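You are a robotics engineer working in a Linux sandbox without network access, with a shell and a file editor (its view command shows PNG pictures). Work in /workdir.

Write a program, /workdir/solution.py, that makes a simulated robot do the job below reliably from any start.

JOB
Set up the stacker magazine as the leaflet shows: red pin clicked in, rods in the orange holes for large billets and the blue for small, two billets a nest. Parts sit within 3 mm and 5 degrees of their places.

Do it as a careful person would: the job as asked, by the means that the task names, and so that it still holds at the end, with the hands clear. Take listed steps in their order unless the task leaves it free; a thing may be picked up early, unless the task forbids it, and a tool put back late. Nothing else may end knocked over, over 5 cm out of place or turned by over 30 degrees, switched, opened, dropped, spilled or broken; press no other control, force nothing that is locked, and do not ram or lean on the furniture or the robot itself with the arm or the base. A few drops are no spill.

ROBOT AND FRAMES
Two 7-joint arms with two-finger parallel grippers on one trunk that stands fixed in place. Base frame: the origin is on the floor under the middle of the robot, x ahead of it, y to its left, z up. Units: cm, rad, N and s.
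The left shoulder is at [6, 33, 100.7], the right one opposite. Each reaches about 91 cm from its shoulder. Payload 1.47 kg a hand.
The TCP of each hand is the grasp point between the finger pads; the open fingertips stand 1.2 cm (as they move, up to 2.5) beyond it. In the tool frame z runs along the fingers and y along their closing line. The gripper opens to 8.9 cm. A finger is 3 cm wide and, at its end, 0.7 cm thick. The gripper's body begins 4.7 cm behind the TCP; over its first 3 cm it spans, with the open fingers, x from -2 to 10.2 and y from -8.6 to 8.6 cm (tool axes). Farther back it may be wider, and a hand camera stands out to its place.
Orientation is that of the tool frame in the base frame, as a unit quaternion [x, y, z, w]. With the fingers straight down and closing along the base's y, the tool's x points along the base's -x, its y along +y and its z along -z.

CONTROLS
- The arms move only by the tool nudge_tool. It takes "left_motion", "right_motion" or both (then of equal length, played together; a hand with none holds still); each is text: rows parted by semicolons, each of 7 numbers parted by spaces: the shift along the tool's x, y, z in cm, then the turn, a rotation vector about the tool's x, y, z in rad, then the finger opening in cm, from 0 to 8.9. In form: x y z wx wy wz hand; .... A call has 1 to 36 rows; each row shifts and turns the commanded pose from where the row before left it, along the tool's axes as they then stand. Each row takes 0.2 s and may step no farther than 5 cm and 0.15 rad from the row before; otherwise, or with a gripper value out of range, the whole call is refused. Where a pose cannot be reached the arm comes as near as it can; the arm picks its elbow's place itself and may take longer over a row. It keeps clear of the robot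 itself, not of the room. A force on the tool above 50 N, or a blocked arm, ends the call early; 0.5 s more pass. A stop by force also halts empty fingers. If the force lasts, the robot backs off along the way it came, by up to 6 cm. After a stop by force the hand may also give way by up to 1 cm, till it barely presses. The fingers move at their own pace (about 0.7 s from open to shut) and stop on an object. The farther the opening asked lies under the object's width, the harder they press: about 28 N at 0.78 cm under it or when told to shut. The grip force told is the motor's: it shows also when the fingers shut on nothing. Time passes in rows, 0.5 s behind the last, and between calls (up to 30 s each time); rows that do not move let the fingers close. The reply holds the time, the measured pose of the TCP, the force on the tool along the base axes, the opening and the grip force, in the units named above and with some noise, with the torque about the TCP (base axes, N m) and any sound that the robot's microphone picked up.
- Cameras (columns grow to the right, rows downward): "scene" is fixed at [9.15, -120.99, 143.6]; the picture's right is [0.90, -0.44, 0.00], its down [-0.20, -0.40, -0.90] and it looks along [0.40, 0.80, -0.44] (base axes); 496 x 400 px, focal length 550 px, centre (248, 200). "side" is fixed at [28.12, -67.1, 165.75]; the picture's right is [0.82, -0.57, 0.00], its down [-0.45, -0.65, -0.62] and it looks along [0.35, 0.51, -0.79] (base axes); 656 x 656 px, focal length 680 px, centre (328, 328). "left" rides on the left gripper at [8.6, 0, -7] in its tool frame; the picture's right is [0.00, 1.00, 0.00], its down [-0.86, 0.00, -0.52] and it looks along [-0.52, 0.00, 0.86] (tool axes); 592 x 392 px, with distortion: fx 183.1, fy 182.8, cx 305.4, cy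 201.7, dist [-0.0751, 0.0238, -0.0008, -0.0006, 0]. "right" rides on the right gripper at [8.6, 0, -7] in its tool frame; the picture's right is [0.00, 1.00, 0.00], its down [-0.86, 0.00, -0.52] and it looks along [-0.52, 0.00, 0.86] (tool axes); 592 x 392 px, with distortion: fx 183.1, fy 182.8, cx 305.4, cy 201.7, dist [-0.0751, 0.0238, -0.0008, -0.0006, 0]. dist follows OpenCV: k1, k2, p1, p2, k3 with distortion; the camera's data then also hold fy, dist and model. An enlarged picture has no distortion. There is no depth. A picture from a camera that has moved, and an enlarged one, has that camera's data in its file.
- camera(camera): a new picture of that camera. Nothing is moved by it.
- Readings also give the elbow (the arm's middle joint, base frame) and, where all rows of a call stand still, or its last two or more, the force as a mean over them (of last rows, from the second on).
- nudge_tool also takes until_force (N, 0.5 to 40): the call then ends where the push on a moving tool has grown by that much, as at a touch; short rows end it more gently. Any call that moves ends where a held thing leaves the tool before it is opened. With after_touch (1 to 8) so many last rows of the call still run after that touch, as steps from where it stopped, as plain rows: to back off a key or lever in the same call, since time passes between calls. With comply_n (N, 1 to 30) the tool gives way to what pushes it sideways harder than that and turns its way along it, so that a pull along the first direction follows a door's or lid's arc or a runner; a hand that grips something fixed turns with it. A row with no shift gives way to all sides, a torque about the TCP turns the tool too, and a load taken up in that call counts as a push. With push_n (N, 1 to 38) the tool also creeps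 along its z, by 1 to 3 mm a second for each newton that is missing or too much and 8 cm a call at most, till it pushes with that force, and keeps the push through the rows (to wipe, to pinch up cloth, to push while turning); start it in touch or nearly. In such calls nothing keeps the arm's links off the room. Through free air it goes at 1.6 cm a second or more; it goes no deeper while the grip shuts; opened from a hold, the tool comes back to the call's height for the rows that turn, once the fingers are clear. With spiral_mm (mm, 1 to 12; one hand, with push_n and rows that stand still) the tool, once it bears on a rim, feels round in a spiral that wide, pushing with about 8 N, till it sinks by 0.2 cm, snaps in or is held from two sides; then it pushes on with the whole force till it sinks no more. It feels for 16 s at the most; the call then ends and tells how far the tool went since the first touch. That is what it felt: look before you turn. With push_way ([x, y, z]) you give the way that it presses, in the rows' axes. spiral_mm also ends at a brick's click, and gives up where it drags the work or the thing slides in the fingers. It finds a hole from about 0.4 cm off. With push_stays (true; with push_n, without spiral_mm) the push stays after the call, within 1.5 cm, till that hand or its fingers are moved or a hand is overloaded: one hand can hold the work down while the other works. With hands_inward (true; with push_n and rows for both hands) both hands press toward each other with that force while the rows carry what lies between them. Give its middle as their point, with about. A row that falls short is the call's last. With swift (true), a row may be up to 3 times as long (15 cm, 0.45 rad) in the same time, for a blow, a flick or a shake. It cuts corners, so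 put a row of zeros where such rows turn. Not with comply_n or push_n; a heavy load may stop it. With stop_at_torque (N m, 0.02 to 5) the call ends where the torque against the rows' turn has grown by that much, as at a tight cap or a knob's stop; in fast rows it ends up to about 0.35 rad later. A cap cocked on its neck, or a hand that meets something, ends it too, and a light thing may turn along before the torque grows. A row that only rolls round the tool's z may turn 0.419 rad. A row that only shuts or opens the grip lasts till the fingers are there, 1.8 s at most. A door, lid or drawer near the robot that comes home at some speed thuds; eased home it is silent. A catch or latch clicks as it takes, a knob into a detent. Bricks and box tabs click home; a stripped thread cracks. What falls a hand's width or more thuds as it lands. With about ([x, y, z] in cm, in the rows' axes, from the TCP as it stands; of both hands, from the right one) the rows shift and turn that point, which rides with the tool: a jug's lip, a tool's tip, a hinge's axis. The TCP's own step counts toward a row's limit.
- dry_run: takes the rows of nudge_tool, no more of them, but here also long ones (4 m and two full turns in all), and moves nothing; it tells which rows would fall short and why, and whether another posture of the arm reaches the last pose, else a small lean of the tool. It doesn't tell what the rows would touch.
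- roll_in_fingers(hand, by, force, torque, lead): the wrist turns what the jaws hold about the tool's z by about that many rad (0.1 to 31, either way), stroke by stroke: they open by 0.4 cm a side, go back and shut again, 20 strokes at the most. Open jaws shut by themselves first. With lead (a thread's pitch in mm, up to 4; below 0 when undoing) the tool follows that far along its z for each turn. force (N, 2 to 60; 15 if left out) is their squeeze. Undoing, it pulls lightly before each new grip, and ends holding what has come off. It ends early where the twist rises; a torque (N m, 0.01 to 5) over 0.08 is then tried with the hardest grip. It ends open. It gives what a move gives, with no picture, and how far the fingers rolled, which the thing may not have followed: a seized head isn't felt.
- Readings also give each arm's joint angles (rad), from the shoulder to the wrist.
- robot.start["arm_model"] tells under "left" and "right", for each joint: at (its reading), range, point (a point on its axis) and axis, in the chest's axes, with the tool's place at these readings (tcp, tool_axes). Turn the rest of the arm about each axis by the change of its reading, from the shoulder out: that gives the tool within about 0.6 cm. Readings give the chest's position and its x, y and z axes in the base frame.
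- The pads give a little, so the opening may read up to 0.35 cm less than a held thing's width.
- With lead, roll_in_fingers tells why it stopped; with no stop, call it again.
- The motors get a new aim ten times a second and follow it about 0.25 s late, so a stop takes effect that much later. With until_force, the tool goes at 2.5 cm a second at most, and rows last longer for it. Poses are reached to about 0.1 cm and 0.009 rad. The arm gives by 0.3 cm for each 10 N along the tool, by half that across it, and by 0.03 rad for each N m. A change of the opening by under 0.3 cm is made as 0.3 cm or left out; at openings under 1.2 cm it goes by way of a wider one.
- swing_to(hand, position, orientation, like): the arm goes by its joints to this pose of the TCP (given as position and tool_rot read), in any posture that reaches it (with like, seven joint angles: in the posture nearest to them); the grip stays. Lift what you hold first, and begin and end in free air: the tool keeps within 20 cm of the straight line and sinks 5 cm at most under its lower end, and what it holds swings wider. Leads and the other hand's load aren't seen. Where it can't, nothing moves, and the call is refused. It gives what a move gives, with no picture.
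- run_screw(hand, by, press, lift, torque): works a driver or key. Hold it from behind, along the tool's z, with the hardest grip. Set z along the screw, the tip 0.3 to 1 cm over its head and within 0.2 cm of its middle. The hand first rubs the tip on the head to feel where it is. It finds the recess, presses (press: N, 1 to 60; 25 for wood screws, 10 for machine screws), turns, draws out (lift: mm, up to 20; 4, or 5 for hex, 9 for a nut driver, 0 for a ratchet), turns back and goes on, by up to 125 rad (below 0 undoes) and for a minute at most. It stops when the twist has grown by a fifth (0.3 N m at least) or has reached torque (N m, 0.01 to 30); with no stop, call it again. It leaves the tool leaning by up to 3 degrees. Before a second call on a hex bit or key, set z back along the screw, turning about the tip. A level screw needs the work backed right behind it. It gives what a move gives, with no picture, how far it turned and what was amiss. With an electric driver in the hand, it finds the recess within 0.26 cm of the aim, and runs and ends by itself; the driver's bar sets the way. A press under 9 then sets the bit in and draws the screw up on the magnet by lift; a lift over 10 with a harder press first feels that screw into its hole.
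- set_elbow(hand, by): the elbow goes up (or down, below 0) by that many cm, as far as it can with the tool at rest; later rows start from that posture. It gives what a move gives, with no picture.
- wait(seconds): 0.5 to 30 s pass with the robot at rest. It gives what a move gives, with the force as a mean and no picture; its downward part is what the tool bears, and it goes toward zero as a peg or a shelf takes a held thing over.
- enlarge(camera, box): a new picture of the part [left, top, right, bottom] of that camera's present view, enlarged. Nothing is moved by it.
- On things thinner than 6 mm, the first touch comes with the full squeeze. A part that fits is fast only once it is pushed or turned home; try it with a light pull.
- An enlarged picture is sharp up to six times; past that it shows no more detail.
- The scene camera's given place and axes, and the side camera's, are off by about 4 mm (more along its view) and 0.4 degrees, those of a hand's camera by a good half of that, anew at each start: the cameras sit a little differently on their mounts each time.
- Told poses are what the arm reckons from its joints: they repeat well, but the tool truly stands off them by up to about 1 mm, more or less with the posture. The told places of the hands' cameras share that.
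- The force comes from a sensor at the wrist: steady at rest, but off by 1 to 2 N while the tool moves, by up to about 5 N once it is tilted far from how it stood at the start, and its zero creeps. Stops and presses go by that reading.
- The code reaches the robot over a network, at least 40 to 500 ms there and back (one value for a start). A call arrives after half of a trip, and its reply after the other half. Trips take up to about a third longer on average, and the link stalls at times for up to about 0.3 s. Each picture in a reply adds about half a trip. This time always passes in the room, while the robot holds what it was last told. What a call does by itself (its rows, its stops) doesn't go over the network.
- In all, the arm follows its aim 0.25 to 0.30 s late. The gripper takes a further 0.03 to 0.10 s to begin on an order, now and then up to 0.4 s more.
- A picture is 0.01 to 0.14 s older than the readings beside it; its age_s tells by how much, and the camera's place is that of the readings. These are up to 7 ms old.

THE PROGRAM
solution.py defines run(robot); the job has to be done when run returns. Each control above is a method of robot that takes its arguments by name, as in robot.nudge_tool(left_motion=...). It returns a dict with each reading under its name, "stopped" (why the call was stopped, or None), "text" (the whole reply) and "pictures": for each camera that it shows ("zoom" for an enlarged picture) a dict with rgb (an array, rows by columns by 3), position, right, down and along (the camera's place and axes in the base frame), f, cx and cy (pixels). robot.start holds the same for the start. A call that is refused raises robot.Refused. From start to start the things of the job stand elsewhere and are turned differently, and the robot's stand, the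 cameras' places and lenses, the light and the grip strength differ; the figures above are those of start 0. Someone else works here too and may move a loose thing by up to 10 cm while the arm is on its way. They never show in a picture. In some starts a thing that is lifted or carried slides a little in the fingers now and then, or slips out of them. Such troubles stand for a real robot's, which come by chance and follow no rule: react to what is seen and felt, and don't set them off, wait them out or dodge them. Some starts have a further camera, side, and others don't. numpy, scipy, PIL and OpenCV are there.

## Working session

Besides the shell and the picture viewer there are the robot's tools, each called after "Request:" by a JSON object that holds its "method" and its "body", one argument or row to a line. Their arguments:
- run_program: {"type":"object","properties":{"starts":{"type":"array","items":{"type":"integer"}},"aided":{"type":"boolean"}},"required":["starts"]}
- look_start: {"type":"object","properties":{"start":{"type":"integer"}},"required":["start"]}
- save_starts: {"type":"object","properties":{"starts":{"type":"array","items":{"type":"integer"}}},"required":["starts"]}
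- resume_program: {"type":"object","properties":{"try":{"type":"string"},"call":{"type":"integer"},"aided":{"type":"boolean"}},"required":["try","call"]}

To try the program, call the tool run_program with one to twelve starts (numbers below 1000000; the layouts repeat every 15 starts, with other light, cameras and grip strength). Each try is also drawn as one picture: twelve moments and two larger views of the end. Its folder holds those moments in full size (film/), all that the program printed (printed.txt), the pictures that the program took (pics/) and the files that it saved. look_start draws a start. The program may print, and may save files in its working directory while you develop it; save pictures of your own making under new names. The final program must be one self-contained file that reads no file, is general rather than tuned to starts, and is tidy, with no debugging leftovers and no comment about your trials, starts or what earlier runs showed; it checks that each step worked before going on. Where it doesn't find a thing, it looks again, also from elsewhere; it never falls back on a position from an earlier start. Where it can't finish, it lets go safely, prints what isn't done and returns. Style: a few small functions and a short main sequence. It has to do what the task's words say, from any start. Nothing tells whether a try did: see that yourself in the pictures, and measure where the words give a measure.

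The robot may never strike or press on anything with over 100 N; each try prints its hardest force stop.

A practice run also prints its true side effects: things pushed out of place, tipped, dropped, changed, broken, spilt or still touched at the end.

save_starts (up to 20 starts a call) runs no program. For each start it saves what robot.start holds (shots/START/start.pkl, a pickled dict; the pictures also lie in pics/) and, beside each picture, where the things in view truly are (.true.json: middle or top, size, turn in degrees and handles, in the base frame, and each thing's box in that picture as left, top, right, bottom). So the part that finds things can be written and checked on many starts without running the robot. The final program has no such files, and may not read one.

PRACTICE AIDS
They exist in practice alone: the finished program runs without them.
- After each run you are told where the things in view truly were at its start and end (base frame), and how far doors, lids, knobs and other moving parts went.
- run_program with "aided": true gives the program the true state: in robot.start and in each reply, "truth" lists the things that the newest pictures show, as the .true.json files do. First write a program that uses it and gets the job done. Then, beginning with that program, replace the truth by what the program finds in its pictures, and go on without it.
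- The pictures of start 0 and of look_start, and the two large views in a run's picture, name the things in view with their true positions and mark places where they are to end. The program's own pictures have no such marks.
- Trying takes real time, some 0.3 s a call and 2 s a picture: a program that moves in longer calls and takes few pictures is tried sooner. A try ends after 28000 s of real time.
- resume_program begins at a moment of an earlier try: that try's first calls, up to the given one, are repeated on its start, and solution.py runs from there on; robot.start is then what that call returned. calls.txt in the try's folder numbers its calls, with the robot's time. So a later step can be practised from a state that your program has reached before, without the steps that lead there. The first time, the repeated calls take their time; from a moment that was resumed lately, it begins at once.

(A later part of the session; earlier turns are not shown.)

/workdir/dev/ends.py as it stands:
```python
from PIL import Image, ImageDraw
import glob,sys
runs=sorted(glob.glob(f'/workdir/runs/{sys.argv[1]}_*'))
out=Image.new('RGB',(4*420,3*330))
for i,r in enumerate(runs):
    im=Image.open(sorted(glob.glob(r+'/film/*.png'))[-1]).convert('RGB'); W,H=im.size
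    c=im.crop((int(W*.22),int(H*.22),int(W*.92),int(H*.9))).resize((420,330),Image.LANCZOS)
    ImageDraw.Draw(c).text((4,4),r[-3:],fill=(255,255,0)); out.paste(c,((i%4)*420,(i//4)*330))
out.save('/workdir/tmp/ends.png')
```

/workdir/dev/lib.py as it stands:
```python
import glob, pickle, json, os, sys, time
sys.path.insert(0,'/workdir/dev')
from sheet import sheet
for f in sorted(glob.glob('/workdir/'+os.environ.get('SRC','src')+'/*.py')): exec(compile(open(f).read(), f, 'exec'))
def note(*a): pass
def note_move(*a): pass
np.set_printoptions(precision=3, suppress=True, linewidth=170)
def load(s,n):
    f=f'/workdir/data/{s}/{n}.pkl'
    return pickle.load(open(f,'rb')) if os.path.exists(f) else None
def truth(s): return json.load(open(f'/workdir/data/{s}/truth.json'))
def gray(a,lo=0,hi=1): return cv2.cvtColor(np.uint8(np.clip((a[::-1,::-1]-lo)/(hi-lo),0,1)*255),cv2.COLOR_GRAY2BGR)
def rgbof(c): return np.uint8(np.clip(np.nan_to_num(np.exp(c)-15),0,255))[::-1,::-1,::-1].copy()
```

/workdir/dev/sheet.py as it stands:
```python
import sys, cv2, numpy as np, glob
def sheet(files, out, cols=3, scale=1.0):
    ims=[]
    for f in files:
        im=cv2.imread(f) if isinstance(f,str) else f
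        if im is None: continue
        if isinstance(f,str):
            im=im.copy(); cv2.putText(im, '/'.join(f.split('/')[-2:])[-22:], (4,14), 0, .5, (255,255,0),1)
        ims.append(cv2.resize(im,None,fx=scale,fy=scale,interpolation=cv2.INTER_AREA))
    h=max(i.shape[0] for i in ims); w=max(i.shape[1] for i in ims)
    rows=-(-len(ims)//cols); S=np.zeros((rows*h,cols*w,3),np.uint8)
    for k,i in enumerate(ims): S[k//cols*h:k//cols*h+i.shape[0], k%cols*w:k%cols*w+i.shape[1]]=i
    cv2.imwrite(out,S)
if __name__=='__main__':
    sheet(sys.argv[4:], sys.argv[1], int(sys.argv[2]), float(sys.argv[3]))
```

View /workdir/tmp/ends.png

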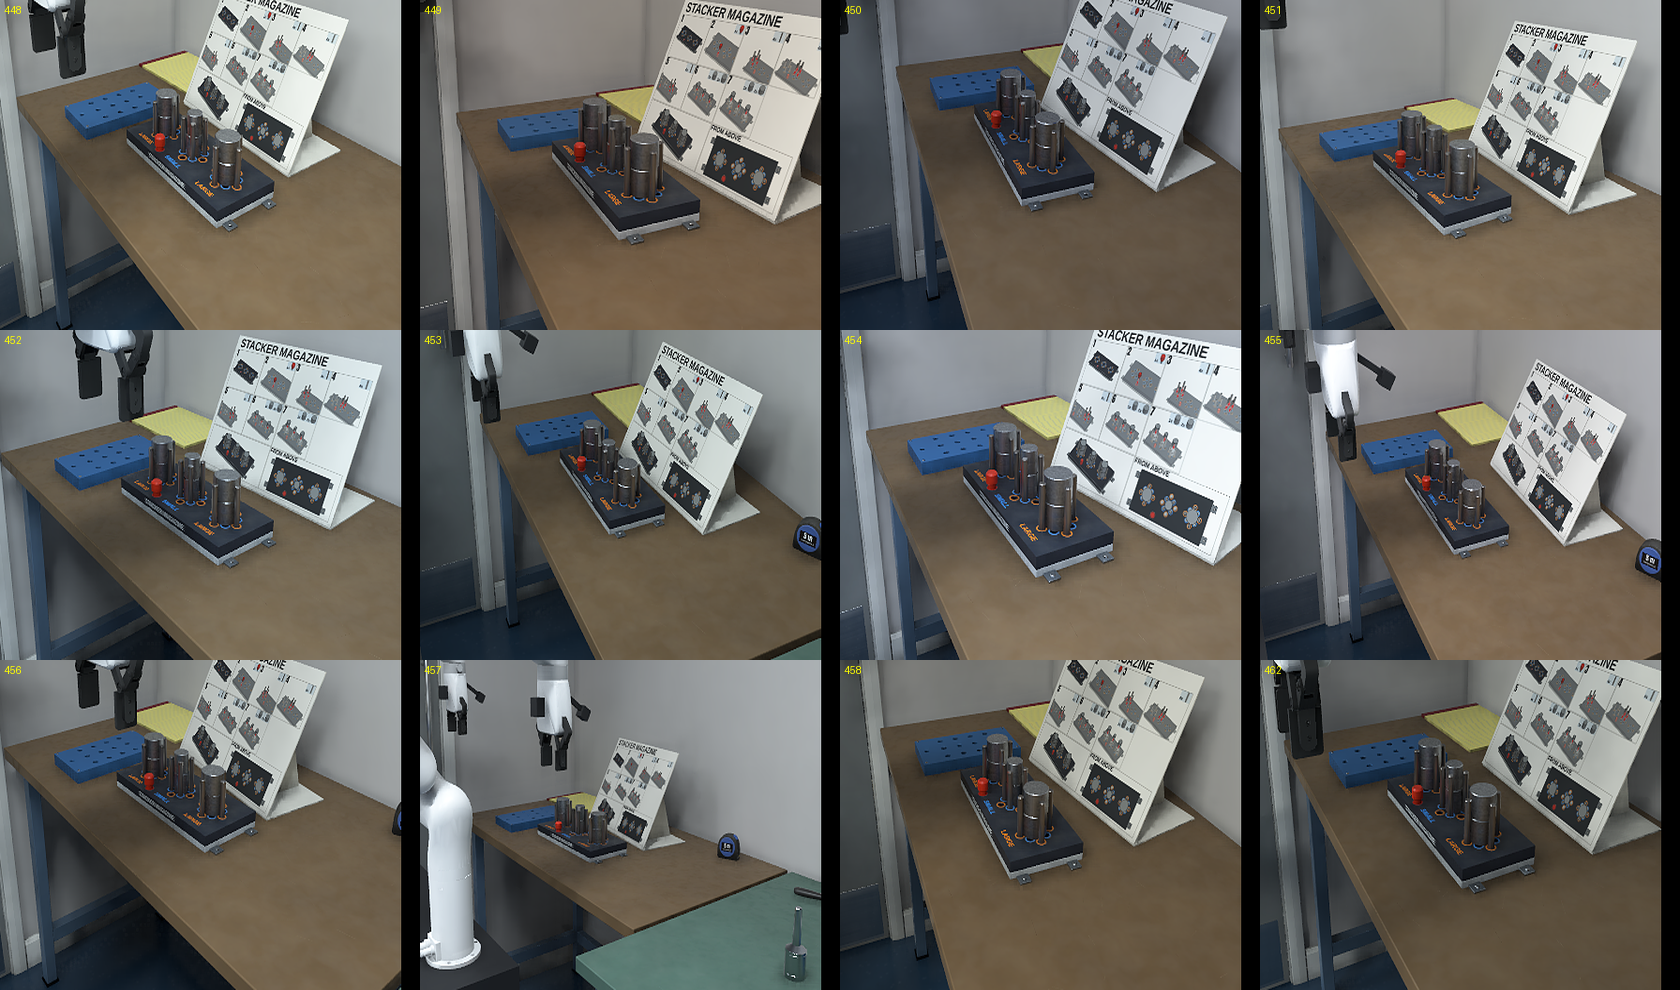

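Request:
{"method": "run_program", "body": {
  "starts": [459,460,461,463,464,465,466,467,468,469,470,471],
  "aided": false
}}

```text
start 459: the program ran to its end; ended at 843 s after 540 calls; force stops 0; side effects: none; picture: runs/052_start459/film.png
truly, at the start (base frame, cm): guide rod middle [63.1, 28.6, 78.9], turned -90.0 degrees; guide rod middle [63.1, 24.0, 78.9], turned -90.0 degrees; guide rod middle [63.1, 19.4, 78.9], turned -90.0 degrees; guide rod middle [67.7, 28.6, 78.9], turned -90.0 degrees; guide rod middle [67.7, 24.0, 78.9], turned -90.0 degrees; guide rod middle [67.7, 19.4, 78.9], turned -90.0 degrees; guide rod middle [72.3, 28.6, 78.9], turned -90.0 degrees; guide rod middle [72.3, 24.0, 78.9], turned -90.0 degrees; guide rod middle [72.3, 19.4, 78.9], turned -90.0 degrees; guide rod middle [76.9, 28.6, 78.9], turned -90.0 degrees; guide rod middle [76.9, 24.0, 78.9], turned -90.0 degrees; guide rod middle [76.9, 19.4, 78.9], turned -90.0 degrees; large billet middle [75.9, -41.3, 76.0], turned 119.0 degrees; small billet middle [77.7, -59.9, 76.0], turned 115.0 degrees; large billet middle [55.6, -35.3, 76.0], turned 175.0 degrees; large billet middle [85.3, -40.3, 76.0], turned 75.0 degrees
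truly, at the end (base frame, cm): guide rod middle [73.8, -10.3, 79.7], turned -88.0 degrees; guide rod middle [72.0, -16.7, 79.7], turned -124.0 degrees; guide rod middle [75.3, -20.0, 79.7], turned -128.0 degrees; guide rod middle [73.8, -6.8, 79.7], turned -113.0 degrees; guide rod middle [72.0, -23.4, 79.7], turned -107.0 degrees; guide rod middle [68.7, -20.0, 79.7], turned -93.0 degrees; guide rod middle [72.0, 6.3, 79.7], turned -104.0 degrees; guide rod middle [70.2, -6.8, 79.7], turned -81.0 degrees; guide rod middle [70.2, -10.3, 79.7], turned -82.0 degrees; guide rod middle [75.3, 3.0, 79.7], turned -105.0 degrees; guide rod middle [72.0, -0.4, 79.7], turned -111.0 degrees; guide rod middle [68.7, 3.0, 79.7], turned -101.0 degrees; large billet middle [71.8, 3.0, 79.2], turned 169.0 degrees; small billet middle [72.1, -8.6, 83.2], turned 139.0 degrees; large billet middle [72.0, 2.9, 83.2], turned -143.0 degrees; large billet middle [72.2, -20.1, 79.2], turned 121.0 degrees

start 460: the program ran to its end; ended at 916 s after 540 calls; force stops 0; side effects: none; picture: runs/052_start460/film.png
truly, at the start (base frame, cm): guide rod middle [63.1, 28.6, 78.9], turned -90.0 degrees; guide rod middle [63.1, 24.0, 78.9], turned -90.0 degrees; guide rod middle [63.1, 19.4, 78.9], turned -90.0 degrees; guide rod middle [67.7, 28.6, 78.9], turned -90.0 degrees; guide rod middle [67.7, 24.0, 78.9], turned -90.0 degrees; guide rod middle [67.7, 19.4, 78.9], turned -90.0 degrees; guide rod middle [72.3, 28.6, 78.9], turned -90.0 degrees; guide rod middle [72.3, 24.0, 78.9], turned -90.0 degrees; guide rod middle [72.3, 19.4, 78.9], turned -90.0 degrees; guide rod middle [76.9, 28.6, 78.9], turned -90.0 degrees; guide rod middle [76.9, 24.0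, 78.9], turned -90.0 degrees; guide rod middle [76.9, 19.4, 78.9], turned -90.0 degrees; large billet middle [56.6, -20.0, 76.0], turned -178.0 degrees; small billet middle [76.1, -52.7, 76.0], turned 62.0 degrees; large billet middle [83.9, -41.2, 76.0], turned 2.0 degrees; large billet middle [61.9, -56.4, 76.0], turned 105.0 degrees
truly, at the end (base frame, cm): guide rod middle [73.8, -10.3, 79.7], turned -90.0 degrees; guide rod middle [72.0, -16.7, 79.7], turned -123.0 degrees; guide rod middle [75.3, -20.0, 79.7], turned -124.0 degrees; guide rod middle [70.2, -6.7, 79.7], turned -82.0 degrees; guide rod middle [72.0, -23.4, 79.7], turned -111.0 degrees; guide rod middle [68.7, -20.0, 79.7], turned -112.0 degrees; guide rod middle [72.0, -0.4, 79.7], turned -113.0 degrees; guide rod middle [73.8, -6.8, 79.7], turned -113.0 degrees; guide rod middle [70.2, -10.3, 79.7], turned -83.0 degrees; guide rod middle [75.3, 3.0, 79.7], turned -103.0 degrees; guide rod middle [72.0, 6.3, 79.7], turned -100.0 degrees; guide rod middle [68.7, 3.0, 79.7], turned -104.0 degrees; large billet middle [72.2, -20.0, 79.2], turned -148.0 degrees; small billet middle [71.9, -8.5, 79.2], turned 82.0 degrees; large billet middle [72.0, -20.0, 83.2], turned 56.0 degrees; large billet middle [71.9, 3.0, 83.2], turned 169.0 degrees
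Looking again: the fingers missed a large billet

start 461: the program ran to its end; ended at 852 s after 545 calls; force stops 0; side effects: none; picture: runs/052_start461/film.png
truly, at the start (base frame, cm): guide rod middle [63.1, 28.6, 78.9], turned -90.0 degrees; guide rod middle [63.1, 24.0, 78.9], turned -90.0 degrees; guide rod middle [63.1, 19.4, 78.9], turned -90.0 degrees; guide rod middle [67.7, 28.6, 78.9], turned -90.0 degrees; guide rod middle [67.7, 24.0, 78.9], turned -90.0 degrees; guide rod middle [67.7, 19.4, 78.9], turned -90.0 degrees; guide rod middle [72.3, 28.6, 78.9], turned -90.0 degrees; guide rod middle [72.3, 24.0, 78.9], turned -90.0 degrees; guide rod middle [72.3, 19.4, 78.9], turned -90.0 degrees; guide rod middle [76.9, 28.6, 78.9], turned -90.0 degrees; guide rod middle [76.9, 24.0, 78.9], turned -90.0 degrees; guide rod middle [76.9, 19.4, 78.9], turned -90.0 degrees; large billet middle [72.1, -35.2, 76.0], turned 87.0 degrees; small billet middle [58.6, -44.5, 76.0], turned 9.0 degrees; large billet middle [61.2, -52.8, 76.0], turned 70.0 degrees; large billet middle [84.6, -54.4, 76.0], turned -79.0 degrees
truly, at the end (base frame, cm): guide rod middle [73.8, -10.3, 79.7], turned -89.0 degrees; guide rod middle [72.0, -16.7, 79.7], turned -122.0 degrees; guide rod middle [75.3, -20.0, 79.7], turned -123.0 degrees; guide rod middle [70.2, -6.8, 79.7], turned -82.0 degrees; guide rod middle [72.0, -23.4, 79.7], turned -123.0 degrees; guide rod middle [68.7, -20.0, 79.7], turned -113.0 degrees; guide rod middle [72.0, -0.4, 79.7], turned -112.0 degrees; guide rod middle [73.8, -6.8, 79.7], turned -112.0 degrees; guide rod middle [70.2, -10.3, 79.7], turned -90.0 degrees; guide rod middle [75.3, 2.9, 79.7], turned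 -105.0 degrees; guide rod middle [72.0, 6.3, 79.7], turned -101.0 degrees; guide rod middle [68.7, 3.0, 79.7], turned -103.0 degrees; large billet middle [71.9, 3.0, 79.2], turned 121.0 degrees; small billet middle [72.0, -8.5, 83.2], turned 24.0 degrees; large billet middle [72.1, -20.0, 79.2], turned 147.0 degrees; large billet middle [71.9, -20.0, 83.2], turned -18.0 degrees
Looking again: a rod was lost in lifting

start 463: the program ran to its end; ended at 821 s after 536 calls; force stops 0; side effects: none; picture: runs/052_start463/film.png
truly, at the start (base frame, cm): guide rod middle [63.1, 23.6, 78.9], turned -90.0 degrees; guide rod middle [63.1, 19.0, 78.9], turned -90.0 degrees; guide rod middle [63.1, 14.4, 78.9], turned -90.0 degrees; guide rod middle [67.7, 23.6, 78.9], turned -90.0 degrees; guide rod middle [67.7, 19.0, 78.9], turned -90.0 degrees; guide rod middle [67.7, 14.4, 78.9], turned -90.0 degrees; guide rod middle [72.3, 23.6, 78.9], turned -90.0 degrees; guide rod middle [72.3, 19.0, 78.9], turned -90.0 degrees; guide rod middle [72.3, 14.4, 78.9], turned -90.0 degrees; guide rod middle [76.9, 23.6, 78.9], turned -90.0 degrees; guide rod middle [76.9, 19.0, 78.9], turned -90.0 degrees; guide rod middle [76.9, 14.4, 78.9], turned -90.0 degrees; large billet middle [84.3, -42.8, 76.0], turned -78.0 degrees; small billet middle [56.2, -21.8, 76.0], turned 51.0 degrees; large billet middle [56.2, -40.1, 76.0], turned 173.0 degrees; large billet middle [71.7, -42.8, 76.0], turned 121.0 degrees
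truly, at the end (base frame, cm): guide rod middle [72.0, -21.7, 79.7], turned -120.0 degrees; guide rod middle [72.0, -28.4, 79.7], turned -121.0 degrees; guide rod middle [75.3, -25.0, 79.7], turned -142.0 degrees; guide rod middle [70.2, -11.8, 79.7], turned -100.0 degrees; guide rod middle [68.7, -25.0, 79.7], turned -120.0 degrees; guide rod middle [73.8, -15.3, 79.7], turned -32.0 degrees; guide rod middle [72.0, 1.3, 79.7], turned -105.0 degrees; guide rod middle [73.8, -11.8, 79.7], turned -113.0 degrees; guide rod middle [70.2, -15.3, 79.7], turned -83.0 degrees; guide rod middle [75.3, -2.0, 79.7], turned -108.0 degrees; guide rod middle [72.0, -5.4, 79.7], turned -112.0 degrees; guide rod middle [68.7, -2.0, 79.7], turned -112.0 degrees; large billet middle [71.9, -25.0, 79.2], turned -29.0 degrees; small billet middle [72.0, -13.5, 83.2], turned 32.0 degrees; large billet middle [72.1, -2.0, 79.2], turned -134.0 degrees; large billet middle [71.9, -2.1, 83.2], turned 170.0 degrees

start 464: the program ran to its end; ended at 782 s after 504 calls; force stops 0; side effects: none; picture: runs/052_start464/film.png
truly, at the start (base frame, cm): guide rod middle [63.1, 33.6, 78.9], turned -90.0 degrees; guide rod middle [63.1, 29.0, 78.9], turned -90.0 degrees; guide rod middle [63.1, 24.4, 78.9], turned -90.0 degrees; guide rod middle [67.7, 33.6, 78.9], turned -90.0 degrees; guide rod middle [67.7, 29.0, 78.9], turned -90.0 degrees; guide rod middle [67.7, 24.4, 78.9], turned -90.0 degrees; guide rod middle [72.3, 33.6, 78.9], turned -90.0 degrees; guide rod middle [72.3, 29.0, 78.9], turned -90.0 degrees; guide rod middle [72.3, 24.4, 78.9], turned -90.0 degrees; guide rod middle [76.9, 33.6, 78.9], turned -90.0 degrees; guide rod middle [76.9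, 29.0, 78.9], turned -90.0 degrees; guide rod middle [76.9, 24.4, 78.9], turned -90.0 degrees; large billet middle [61.4, -28.6, 76.0], turned 88.0 degrees; small billet middle [53.0, -35.5, 76.0], turned 5.0 degrees; large billet middle [67.5, -38.2, 76.0], turned -89.0 degrees; large billet middle [71.4, -47.5, 76.0], turned 111.0 degrees
truly, at the end (base frame, cm): guide rod middle [70.2, -5.3, 79.7], turned -82.0 degrees; guide rod middle [75.3, -15.0, 79.7], turned -123.0 degrees; guide rod middle [72.0, -18.3, 79.7], turned -120.0 degrees; guide rod middle [73.8, -5.3, 79.7], turned -89.0 degrees; guide rod middle [72.0, -11.7, 79.7], turned -122.0 degrees; guide rod middle [68.7, -15.0, 79.7], turned -122.0 degrees; guide rod middle [72.0, 11.3, 79.7], turned -98.0 degrees; guide rod middle [73.8, -1.7, 79.7], turned -112.0 degrees; guide rod middle [70.2, -1.7, 79.7], turned -83.0 degrees; guide rod middle [75.3, 8.0, 79.7], turned -105.0 degrees; guide rod middle [72.0, 4.7, 79.7], turned -105.0 degrees; guide rod middle [68.7, 8.0, 79.7], turned -104.0 degrees; large billet middle [71.9, -15.0, 83.2], turned 124.0 degrees; small billet middle [72.0, -3.6, 83.2], turned 10.0 degrees; large billet middle [72.0, 8.0, 83.2], turned -35.0 degrees; large billet middle [71.9, 8.1, 79.2], turned 168.0 degrees

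start 465: the program ran to its end; ended at 869 s after 571 calls; force stops 0; side effects: none; picture: runs/052_start465/film.png
truly, at the start (base frame, cm): guide rod middle [63.1, 28.6, 78.9], turned -90.0 degrees; guide rod middle [63.1, 24.0, 78.9], turned -90.0 degrees; guide rod middle [63.1, 19.4, 78.9], turned -90.0 degrees; guide rod middle [67.7, 28.6, 78.9], turned -90.0 degrees; guide rod middle [67.7, 24.0, 78.9], turned -90.0 degrees; guide rod middle [67.7, 19.4, 78.9], turned -90.0 degrees; guide rod middle [72.3, 28.6, 78.9], turned -90.0 degrees; guide rod middle [72.3, 24.0, 78.9], turned -90.0 degrees; guide rod middle [72.3, 19.4, 78.9], turned -90.0 degrees; guide rod middle [76.9, 28.6, 78.9], turned -90.0 degrees; guide rod middle [76.9, 24.0, 78.9], turned -90.0 degrees; guide rod middle [76.9, 19.4, 78.9], turned -90.0 degrees; large billet middle [67.5, -35.6, 76.0], turned -75.0 degrees; small billet middle [64.2, -55.1, 76.0], turned -129.0 degrees; large billet middle [84.5, -39.7, 76.0], turned -73.0 degrees; large billet middle [54.8, -40.1, 76.0], turned 82.0 degrees
truly, at the end (base frame, cm): guide rod middle [73.8, -10.3, 79.7], turned -89.0 degrees; guide rod middle [72.0, -16.7, 79.7], turned -123.0 degrees; guide rod middle [75.3, -20.0, 79.7], turned -128.0 degrees; guide rod middle [70.2, -6.8, 79.7], turned -82.0 degrees; guide rod middle [68.7, -20.1, 79.7], turned -120.0 degrees; guide rod middle [72.0, -23.4, 79.7], turned -123.0 degrees; guide rod middle [72.0, -0.4, 79.7], turned -113.0 degrees; guide rod middle [73.8, -6.7, 79.7], turned -113.0 degrees; guide rod middle [70.2, -10.3, 79.7], turned -82.0 degrees; guide rod middle [75.3, 2.9, 79.7], turned -104.0 degrees; guide rod middle [72.0,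 6.3, 79.7], turned -105.0 degrees; guide rod middle [68.7, 3.0, 79.7], turned -105.0 degrees; large billet middle [72.1, -20.0, 79.2], turned -34.0 degrees; small billet middle [71.9, -8.6, 79.2], turned -100.0 degrees; large billet middle [71.9, -20.1, 83.2], turned -25.0 degrees; large billet middle [71.9, 2.9, 79.2], turned 135.0 degrees
Looking again: a rod was lost in lifting
Looking again: a large billet was lost in lifting

start 466: the program ran to its end; ended at 877 s after 528 calls; force stops 0; side effects: none; picture: runs/052_start466/film.png
truly, at the start (base frame, cm): guide rod middle [63.1, 28.6, 78.9], turned -90.0 degrees; guide rod middle [63.1, 24.0, 78.9], turned -90.0 degrees; guide rod middle [63.1, 19.4, 78.9], turned -90.0 degrees; guide rod middle [67.7, 28.6, 78.9], turned -90.0 degrees; guide rod middle [67.7, 24.0, 78.9], turned -90.0 degrees; guide rod middle [67.7, 19.4, 78.9], turned -90.0 degrees; guide rod middle [72.3, 28.6, 78.9], turned -90.0 degrees; guide rod middle [72.3, 24.0, 78.9], turned -90.0 degrees; guide rod middle [72.3, 19.4, 78.9], turned -90.0 degrees; guide rod middle [76.9, 28.6, 78.9], turned -90.0 degrees; guide rod middle [76.9, 24.0, 78.9], turned -90.0 degrees; guide rod middle [76.9, 19.4, 78.9], turned -90.0 degrees; large billet middle [83.4, -45.8, 76.0], turned 48.0 degrees; small billet middle [72.1, -52.2, 76.0], turned 49.0 degrees; large billet middle [55.2, -19.1, 76.0], turned -25.0 degrees; large billet middle [69.0, -42.0, 76.0], turned -150.0 degrees
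truly, at the end (base frame, cm): guide rod middle [75.3, -20.0, 79.7], turned -124.0 degrees; guide rod middle [72.0, -16.7, 79.7], turned -120.0 degrees; guide rod middle [72.0, -23.3, 79.7], turned -123.0 degrees; guide rod middle [73.8, -10.3, 79.7], turned -90.0 degrees; guide rod middle [70.2, -10.3, 79.7], turned -90.0 degrees; guide rod middle [68.7, -20.0, 79.7], turned -113.0 degrees; guide rod middle [72.0, -0.3, 79.7], turned -112.0 degrees; guide rod middle [73.8, -6.8, 79.7], turned -111.0 degrees; guide rod middle [70.2, -6.8, 79.7], turned -76.0 degrees; guide rod middle [75.3, 2.9, 79.7], turned -104.0 degrees; guide rod middle [72.0, 6.3, 79.7], turned -105.0 degrees; guide rod middle [68.7, 3.0, 79.7], turned -101.0 degrees; large billet middle [72.0, 3.0, 83.2], turned 102.0 degrees; small billet middle [72.0, -8.4, 79.2], turned 62.0 degrees; large billet middle [72.0, -20.1, 79.2], turned 11.0 degrees; large billet middle [72.0, 3.1, 79.2], turned -101.0 degrees
Looking again: a pin has been moved

start 467: the program ran to its end; ended at 937 s after 558 calls; force stops 0; side effects: none; picture: runs/052_start467/film.png
truly, at the start (base frame, cm): guide rod middle [63.1, 33.6, 78.9], turned -90.0 degrees; guide rod middle [63.1, 29.0, 78.9], turned -90.0 degrees; guide rod middle [63.1, 24.4, 78.9], turned -90.0 degrees; guide rod middle [67.7, 33.6, 78.9], turned -90.0 degrees; guide rod middle [67.7, 29.0, 78.9], turned -90.0 degrees; guide rod middle [67.7, 24.4, 78.9], turned -90.0 degrees; guide rod middle [72.3, 33.6, 78.9], turned -90.0 degrees; guide rod middle [72.3, 29.0, 78.9], turned -90.0 degrees; guide rod middle [72.3, 24.4, 78.9], turned -90.0 degrees; guide rod middle [76.9, 33.6, 78.9], turned -90.0 degrees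; guide rod middle [76.9, 29.0, 78.9], turned -90.0 degrees; guide rod middle [76.9, 24.4, 78.9], turned -90.0 degrees; large billet middle [55.2, -16.5, 76.0], turned 19.0 degrees; small billet middle [81.3, -24.1, 76.0], turned -168.0 degrees; large billet middle [83.8, -10.9, 76.0], turned 143.0 degrees; large billet middle [69.1, -46.4, 76.0], turned -138.0 degrees
truly, at the end (base frame, cm): guide rod middle [70.2, -5.3, 79.7], turned -82.0 degrees; guide rod middle [75.3, -15.0, 79.7], turned -120.0 degrees; guide rod middle [72.0, -18.4, 79.7], turned -122.0 degrees; guide rod middle [73.8, -5.3, 79.7], turned -90.0 degrees; guide rod middle [72.0, -11.7, 79.7], turned -121.0 degrees; guide rod middle [68.7, -15.1, 79.7], turned -121.0 degrees; guide rod middle [72.0, 4.6, 79.7], turned -104.0 degrees; guide rod middle [73.8, -1.7, 79.7], turned -112.0 degrees; guide rod middle [70.2, -1.8, 79.7], turned -82.0 degrees; guide rod middle [75.3, 8.0, 79.7], turned -105.0 degrees; guide rod middle [72.0, 11.3, 79.7], turned -100.0 degrees; guide rod middle [68.7, 8.0, 79.7], turned -101.0 degrees; large billet middle [72.2, -15.1, 79.2], turned 13.0 degrees; small billet middle [72.0, -3.6, 83.2], turned -153.0 degrees; large billet middle [72.0, -15.0, 83.2], turned -180.0 degrees; large billet middle [72.2, 8.0, 79.2], turned -79.0 degrees
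Looking again: a small billet has been moved

start 468: the program ran to its end; ended at 781 s after 513 calls; force stops 0; side effects: none; picture: runs/052_start468/film.png
truly, at the start (base frame, cm): guide rod middle [63.1, 28.6, 78.9], turned -90.0 degrees; guide rod middle [63.1, 24.0, 78.9], turned -90.0 degrees; guide rod middle [63.1, 19.4, 78.9], turned -90.0 degrees; guide rod middle [67.7, 28.6, 78.9], turned -90.0 degrees; guide rod middle [67.7, 24.0, 78.9], turned -90.0 degrees; guide rod middle [67.7, 19.4, 78.9], turned -90.0 degrees; guide rod middle [72.3, 28.6, 78.9], turned -90.0 degrees; guide rod middle [72.3, 24.0, 78.9], turned -90.0 degrees; guide rod middle [72.3, 19.4, 78.9], turned -90.0 degrees; guide rod middle [76.9, 28.6, 78.9], turned -90.0 degrees; guide rod middle [76.9, 24.0, 78.9], turned -90.0 degrees; guide rod middle [76.9, 19.4, 78.9], turned -90.0 degrees; large billet middle [54.8, -42.2, 76.0], turned -126.0 degrees; small billet middle [83.9, -43.2, 76.0], turned -121.0 degrees; large billet middle [55.9, -25.5, 76.0], turned 178.0 degrees; large billet middle [68.6, -56.2, 76.0], turned 156.0 degrees
truly, at the end (base frame, cm): guide rod middle [73.7, -10.3, 79.7], turned -88.0 degrees; guide rod middle [75.3, -20.0, 79.7], turned -113.0 degrees; guide rod middle [72.0, -23.4, 79.7], turned -111.0 degrees; guide rod middle [70.2, -6.7, 79.7], turned -82.0 degrees; guide rod middle [72.0, -16.7, 79.7], turned -89.0 degrees; guide rod middle [68.7, -20.0, 79.7], turned -114.0 degrees; guide rod middle [72.0, -0.4, 79.7], turned -111.0 degrees; guide rod middle [73.8, -6.8, 79.7], turned -113.0 degrees; guide rod middle [70.2, -10.3, 79.7], turned -89.0 degrees; guide rod middle [75.4, 3.0, 79.7],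 turned -101.0 degrees; guide rod middle [72.0, 6.3, 79.7], turned -105.0 degrees; guide rod middle [68.7, 3.0, 79.7], turned -105.0 degrees; large billet middle [71.9, -20.0, 83.2], turned -75.0 degrees; small billet middle [72.0, -8.5, 83.2], turned -117.0 degrees; large billet middle [72.1, -20.0, 79.2], turned -149.0 degrees; large billet middle [72.0, 3.0, 83.2], turned -136.0 degrees

start 469: the program ran to its end; ended at 901 s after 539 calls; force stops 0; side effects: none; picture: runs/052_start469/film.png
truly, at the start (base frame, cm): guide rod middle [63.1, 28.6, 78.9], turned -90.0 degrees; guide rod middle [63.1, 24.0, 78.9], turned -90.0 degrees; guide rod middle [63.1, 19.4, 78.9], turned -90.0 degrees; guide rod middle [67.7, 28.6, 78.9], turned -90.0 degrees; guide rod middle [67.7, 24.0, 78.9], turned -90.0 degrees; guide rod middle [67.7, 19.4, 78.9], turned -90.0 degrees; guide rod middle [72.3, 28.6, 78.9], turned -90.0 degrees; guide rod middle [72.3, 24.0, 78.9], turned -90.0 degrees; guide rod middle [72.3, 19.4, 78.9], turned -90.0 degrees; guide rod middle [76.9, 28.6, 78.9], turned -90.0 degrees; guide rod middle [76.9, 24.0, 78.9], turned -90.0 degrees; guide rod middle [76.9, 19.4, 78.9], turned -90.0 degrees; large billet middle [66.4, -34.3, 76.0], turned 16.0 degrees; small billet middle [78.3, -42.3, 76.0], turned -99.0 degrees; large billet middle [55.7, -25.0, 76.0], turned -178.0 degrees; large billet middle [60.0, -42.1, 76.0], turned 174.0 degrees
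truly, at the end (base frame, cm): guide rod middle [73.8, -10.3, 79.7], turned -90.0 degrees; guide rod middle [75.3, -20.0, 79.7], turned -121.0 degrees; guide rod middle [72.0, -23.3, 79.7], turned -113.0 degrees; guide rod middle [70.2, -6.7, 79.7], turned -83.0 degrees; guide rod middle [72.0, -16.7, 79.7], turned -89.0 degrees; guide rod middle [68.7, -20.0, 79.7], turned -113.0 degrees; guide rod middle [72.0, -0.3, 79.7], turned -112.0 degrees; guide rod middle [73.8, -6.8, 79.7], turned -112.0 degrees; guide rod middle [70.2, -10.3, 79.7], turned -89.0 degrees; guide rod middle [75.4, 3.0, 79.7], turned -105.0 degrees; guide rod middle [72.0, 6.3, 79.7], turned -103.0 degrees; guide rod middle [68.7, 3.0, 79.7], turned -105.0 degrees; large billet middle [71.9, 2.9, 79.2], turned 53.0 degrees; small billet middle [72.0, -8.6, 79.2], turned -96.0 degrees; large billet middle [71.9, -20.0, 79.2], turned -146.0 degrees; large billet middle [72.0, 3.0, 83.2], turned -133.0 degrees
Looking again: a rod does not sit in its place

start 470: the program ran to its end; ended at 725 s after 477 calls; force stops 0; side effects: none; picture: runs/052_start470/film.png
truly, at the start (base frame, cm): guide rod middle [63.1, 33.6, 78.9], turned -90.0 degrees; guide rod middle [63.1, 29.0, 78.9], turned -90.0 degrees; guide rod middle [63.1, 24.4, 78.9], turned -90.0 degrees; guide rod middle [67.7, 33.6, 78.9], turned -90.0 degrees; guide rod middle [67.7, 29.0, 78.9], turned -90.0 degrees; guide rod middle [67.7, 24.4, 78.9], turned -90.0 degrees; guide rod middle [72.3, 33.6, 78.9], turned -90.0 degrees; guide rod middle [72.3, 29.0, 78.9], turned -90.0 degrees; guide rod middle [72.3, 24.4, 78.9], turned -90.0 degrees; guide rod middle [76.9, 33.6, 78.9], turned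 -90.0 degrees; guide rod middle [76.9, 29.0, 78.9], turned -90.0 degrees; guide rod middle [76.9, 24.4, 78.9], turned -90.0 degrees; large billet middle [69.2, -43.8, 76.0], turned -52.0 degrees; small billet middle [58.2, -37.0, 76.0], turned -14.0 degrees; large billet middle [58.7, -18.6, 76.0], turned -57.0 degrees; large billet middle [84.1, -29.2, 76.0], turned -123.0 degrees
truly, at the end (base frame, cm): guide rod middle [70.2, -5.3, 79.7], turned -83.0 degrees; guide rod middle [75.3, -15.0, 79.7], turned -120.0 degrees; guide rod middle [72.0, -18.3, 79.7], turned -124.0 degrees; guide rod middle [73.8, -1.7, 79.7], turned -112.0 degrees; guide rod middle [72.0, -11.7, 79.7], turned -121.0 degrees; guide rod middle [68.7, -15.0, 79.7], turned -120.0 degrees; guide rod middle [72.0, 11.3, 79.7], turned -102.0 degrees; guide rod middle [73.8, -5.3, 79.7], turned -89.0 degrees; guide rod middle [70.2, -1.7, 79.7], turned -81.0 degrees; guide rod middle [75.3, 8.0, 79.7], turned -105.0 degrees; guide rod middle [72.0, 4.7, 79.7], turned -105.0 degrees; guide rod middle [68.7, 8.0, 79.7], turned -102.0 degrees; large billet middle [72.1, -15.0, 79.2], turned 11.0 degrees; small billet middle [72.0, -3.4, 83.2], turned -9.0 degrees; large billet middle [71.9, 8.1, 79.2], turned -34.0 degrees; large billet middle [71.8, 8.1, 83.2], turned -79.0 degrees

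start 471: the program ran to its end; ended at 858 s after 561 calls; force stops 0; side effects: none; picture: runs/052_start471/film.png
truly, at the start (base frame, cm): guide rod middle [63.1, 33.6, 78.9], turned -90.0 degrees; guide rod middle [63.1, 29.0, 78.9], turned -90.0 degrees; guide rod middle [63.1, 24.4, 78.9], turned -90.0 degrees; guide rod middle [67.7, 33.6, 78.9], turned -90.0 degrees; guide rod middle [67.7, 29.0, 78.9], turned -90.0 degrees; guide rod middle [67.7, 24.4, 78.9], turned -90.0 degrees; guide rod middle [72.3, 33.6, 78.9], turned -90.0 degrees; guide rod middle [72.3, 29.0, 78.9], turned -90.0 degrees; guide rod middle [72.3, 24.4, 78.9], turned -90.0 degrees; guide rod middle [76.9, 33.6, 78.9], turned -90.0 degrees; guide rod middle [76.9, 29.0, 78.9], turned -90.0 degrees; guide rod middle [76.9, 24.4, 78.9], turned -90.0 degrees; large billet middle [58.0, -39.0, 76.0], turned -158.0 degrees; small billet middle [70.0, -52.6, 76.0], turned 138.0 degrees; large billet middle [77.0, -39.4, 76.0], turned 51.0 degrees; large billet middle [58.1, -54.2, 76.0], turned 42.0 degrees
truly, at the end (base frame, cm): guide rod middle [70.2, -1.8, 79.7], turned -82.0 degrees; guide rod middle [75.3, -15.0, 79.7], turned -121.0 degrees; guide rod middle [72.0, -18.4, 79.7], turned -125.0 degrees; guide rod middle [73.8, -5.3, 79.7], turned -90.0 degrees; guide rod middle [72.0, -11.7, 79.7], turned -122.0 degrees; guide rod middle [68.7, -15.0, 79.7], turned -120.0 degrees; guide rod middle [72.0, 11.3, 79.7], turned -101.0 degrees; guide rod middle [73.8, -1.7, 79.7], turned -112.0 degrees; guide rod middle [70.2, -5.3, 79.7], turned -82.0 degrees; guide rod middle [75.3, 8.0, 79.7], turned -113.0 degrees; guide rod middle [72.0, 4.7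, 79.7], turned -102.0 degrees; guide rod middle [68.7, 8.0, 79.7], turned -105.0 degrees; large billet middle [72.1, -15.0, 79.2], turned -101.0 degrees; small billet middle [71.9, -3.5, 79.2], turned 150.0 degrees; large billet middle [72.0, 7.9, 83.2], turned 102.0 degrees; large billet middle [71.8, 7.8, 79.2], turned 104.0 degrees
```

```bash
cd /workdir && python dev/ends.py 052 && for d in runs/052_*; do echo "$d: $(tr '\n' '|' < $d/printed.txt)"; done; ls dev; cmp solution.py tmp/solution_v12_final.py && echo same
```

```text
runs/052_start459: 
runs/052_start460: Looking again: the fingers missed a large billet|
runs/052_start461: Looking again: a rod was lost in lifting|
runs/052_start463: 
runs/052_start464: 
runs/052_start465: Looking again: a rod was lost in lifting|Looking again: a large billet was lost in lifting|
runs/052_start466: Looking again: a pin has been moved|
runs/052_start467: Looking again: a small billet has been moved|
runs/052_start468: 
runs/052_start469: Looking again: a rod does not sit in its place|
runs/052_start470: 
runs/052_start471: 
aimerr.py
base.py
billerr.py
build.py
cases.py
devtail.py
dr.sh
droop.py
drops.py
e.py
ed.py
ends.py
ev.sh
events.py
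geom.py
lg.sh
lib.py
m1.py
m2.py
m3.py
m4.py
mk411.py
mkres.py
mkresume.py
mkshove.py
mode_drag.py
mode_drop.py
mode_pin.py
mode_pinch.py
mode_rods.py
moves.py
pic2call.py
pins.py
pk.py
sheet.py
slips.py
stats.py
sum.sh
sv.py
t1.py
t10.py
t11.py
t12.py
t13.py
t14.py
t15.py
t16.py
t17.py
t18.py
t19.py
t2.py
t20.py
t21.py
t22.py
t23.py
t24.py
t25.py
t26.py
t27.py
t28.py
t29.py
t3.py
t30.py
t31.py
t32.py
t33.py
t34.py
t35.py
t36.py
t37.py
t4.py
t5.py
t50.py
t51.py
t52.py
t53.py
t6.py
t60.py
t61.py
t62.py
t63.py
t64.py
t65.py
t66.py
t67.py
t68.py
t69.py
t7.py
t70.py
t71.py
t72.py
t73.py
t8.py
t80.py
t81.py
t82.py
t83.py
t84.py
t85.py
t86.py
t87.py
t88.py
t89.py
t9.py
t90.py
t91.py
t92.py
t93.py
t94.py
same
```

View /workdir/tmp/ends.png

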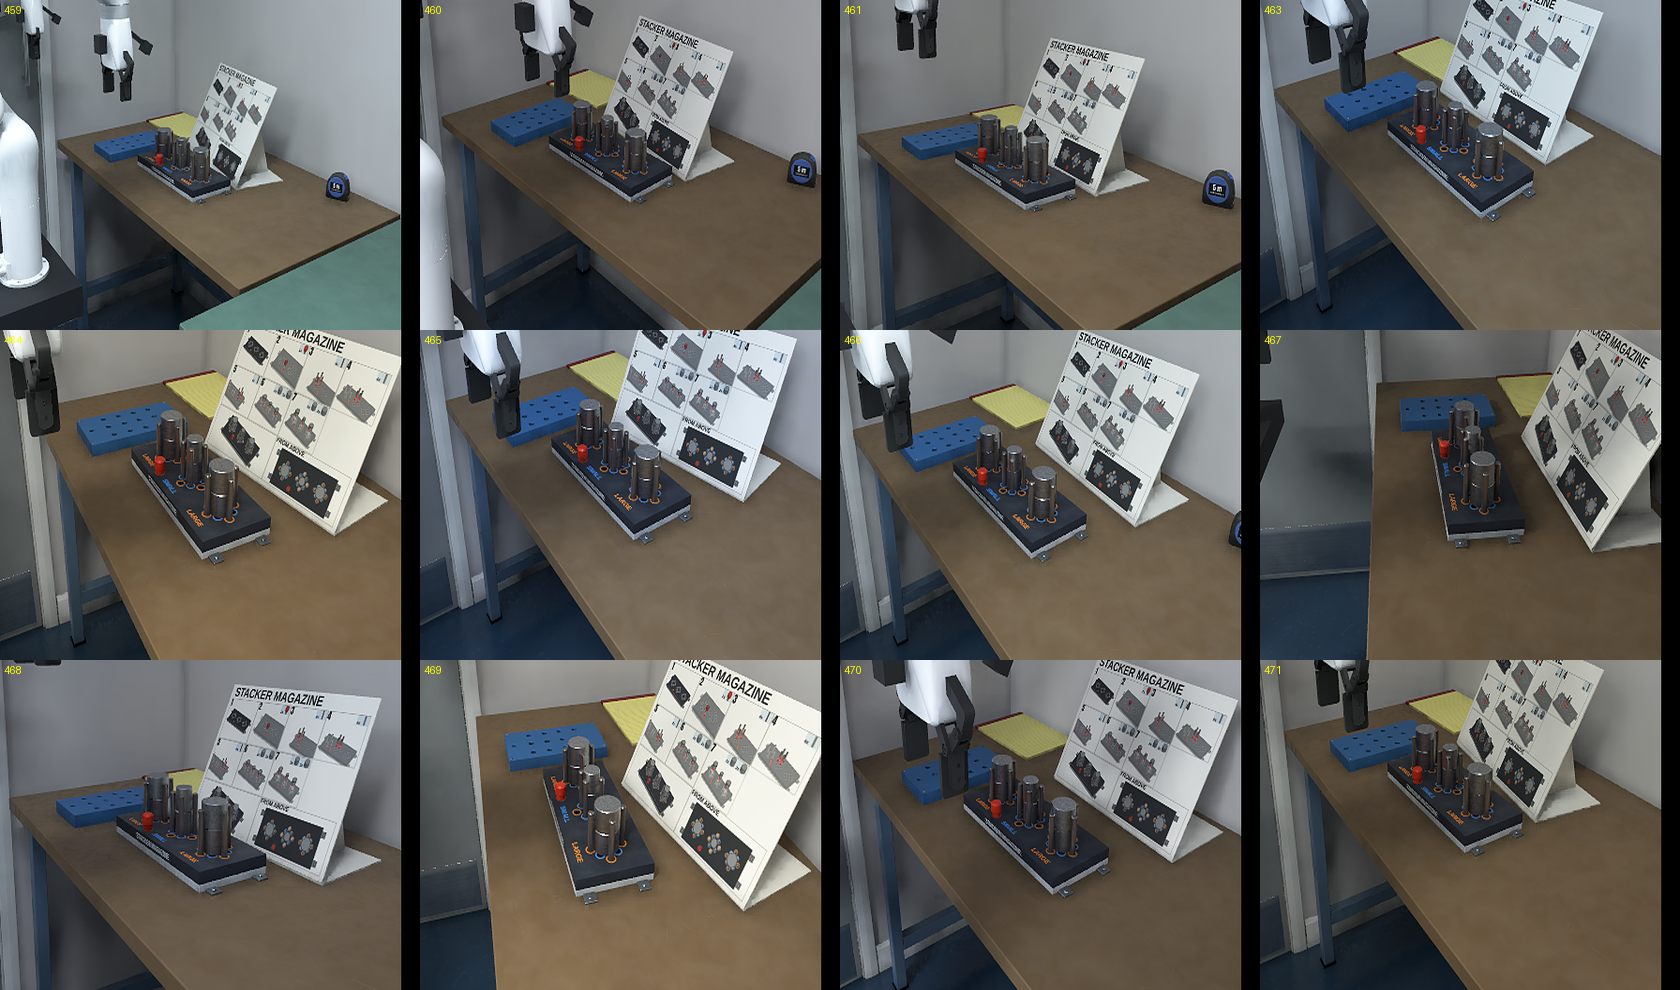

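```bash
cd /workdir && cat dev/billerr.py; ls runs/052_start471 | head -20; ls runs/052_start471/pics | wc -l; ls runs/052_start471/pics | tail -12; cat dev/events.py | head -40
```

```text
exec(open('/workdir/dev/lib.py').read())
import re
np.set_printoptions(precision=2,suppress=True,linewidth=200)
vec=lambda s:np.array(s.split(),float)
for run in sys.argv[1:]:
    L=open(run+'/log.txt').read().split('\n'); P=pickle.load(open(run+'/bench.pkl','rb'))['plate']
    T=np.array([72,round(P[1]-0.5)+0.5,77.2,0]); H=np.array([on(T,p) for p in NESTS])
    def off(c): return (c-H[np.argmin(np.linalg.norm((H-c)[:,:2],axis=1))])[:2]
    for i,l in enumerate(L):
        m=re.search(r'MOVE (\w+) (\w+) billet .*-> \[(.*?)\] y(-?\d+) t(\d+) rise (\S+)',l)
        if not m or 'STAGE' in l: continue
        j=next((j for j in range(i+1,len(L)) if L[j].startswith(('MOVE','TROUBLE','END'))),len(L)); B=L[i:j]
        k=next((k for k,x in enumerate(B) if 'put: short' in x),None)
        if k is None: continue
        q=re.search(r'\[(.*?)\] y(-?\d+) t(-?\d+).*HELD \[(.*?)\]',B[k-1])
        rel=off(vec(q[1])+frame(float(q[2])*DEG,float(q[3])*DEG)@vec(q[4])) if q else None
        s=next(x for x in B[k:] if 'shot' in x); d=pickle.load(open(f"{run}/s{int(s.split()[0][1:]):03d}.pkl",'rb')); goal=vec(m[3])
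        tr=[np.array(t['centre']) for t in d['truth'] or [] if 'billet' in t['name'] and np.linalg.norm(np.array(t['centre'])+2*UP-goal)<1.5]
        c=re.search(r'off \[(.*?)\]',next(x for x in B[k:] if 'circle' in x))
        print(run[-2:],m[1][0],m[2][0],'z%.0f'%goal[2],'y'+m[4],'t'+m[5],'rise',m[6],'at release',rel,'end',off(tr[0]) if tr else None,'seen',vec(c[1]), re.search(r'F (\[.*?\])',B[k-1])[1])
calls.txt
film
film.png
pics
printed.txt
solution.py
220
572_zoom.json
572_zoom.png
581_zoom.json
581_zoom.png
587_zoom.json
587_zoom.png
595_zoom.json
595_zoom.png
603_zoom.json
603_zoom.png
610_zoom.json
610_zoom.png
# for final runs: the two last close pictures before each later survey, and the survey's first two
import sys,glob,json
from sheet import sheet
from PIL import Image, ImageDraw
rows=[]
for r in sys.argv[1:]:
    r=glob.glob(f'/workdir/runs/{r}')[0]
    fs=sorted(glob.glob(r+'/pics/*_zoom.json')); J=[json.load(open(f)) for f in fs]
    wide=[j['position'][2]>115.5 and j['along'][2]<-0.99 for j in J]
    for i in range(14,len(J)):
        if wide[i] and not wide[i-1]:
            rows.append([(r[-3:],fs[k][:-5]+'.png') for k in (i-2,i-1,i,min(i+1,len(J)-1))])
W,H=380,252
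out=Image.new('RGB',(4*W,H*len(rows)))
for y,row in enumerate(rows):
    for x,(n,f) in enumerate(row):
        im=Image.open(f).convert('RGB').resize((W,H),Image.LANCZOS); ImageDraw.Draw(im).text((3,3),n+' '+f[-12:-9],fill=(0,255,255)); out.paste(im,(x*W,y*H))
out.save('/workdir/tmp/s.png'); print(len(rows))
```

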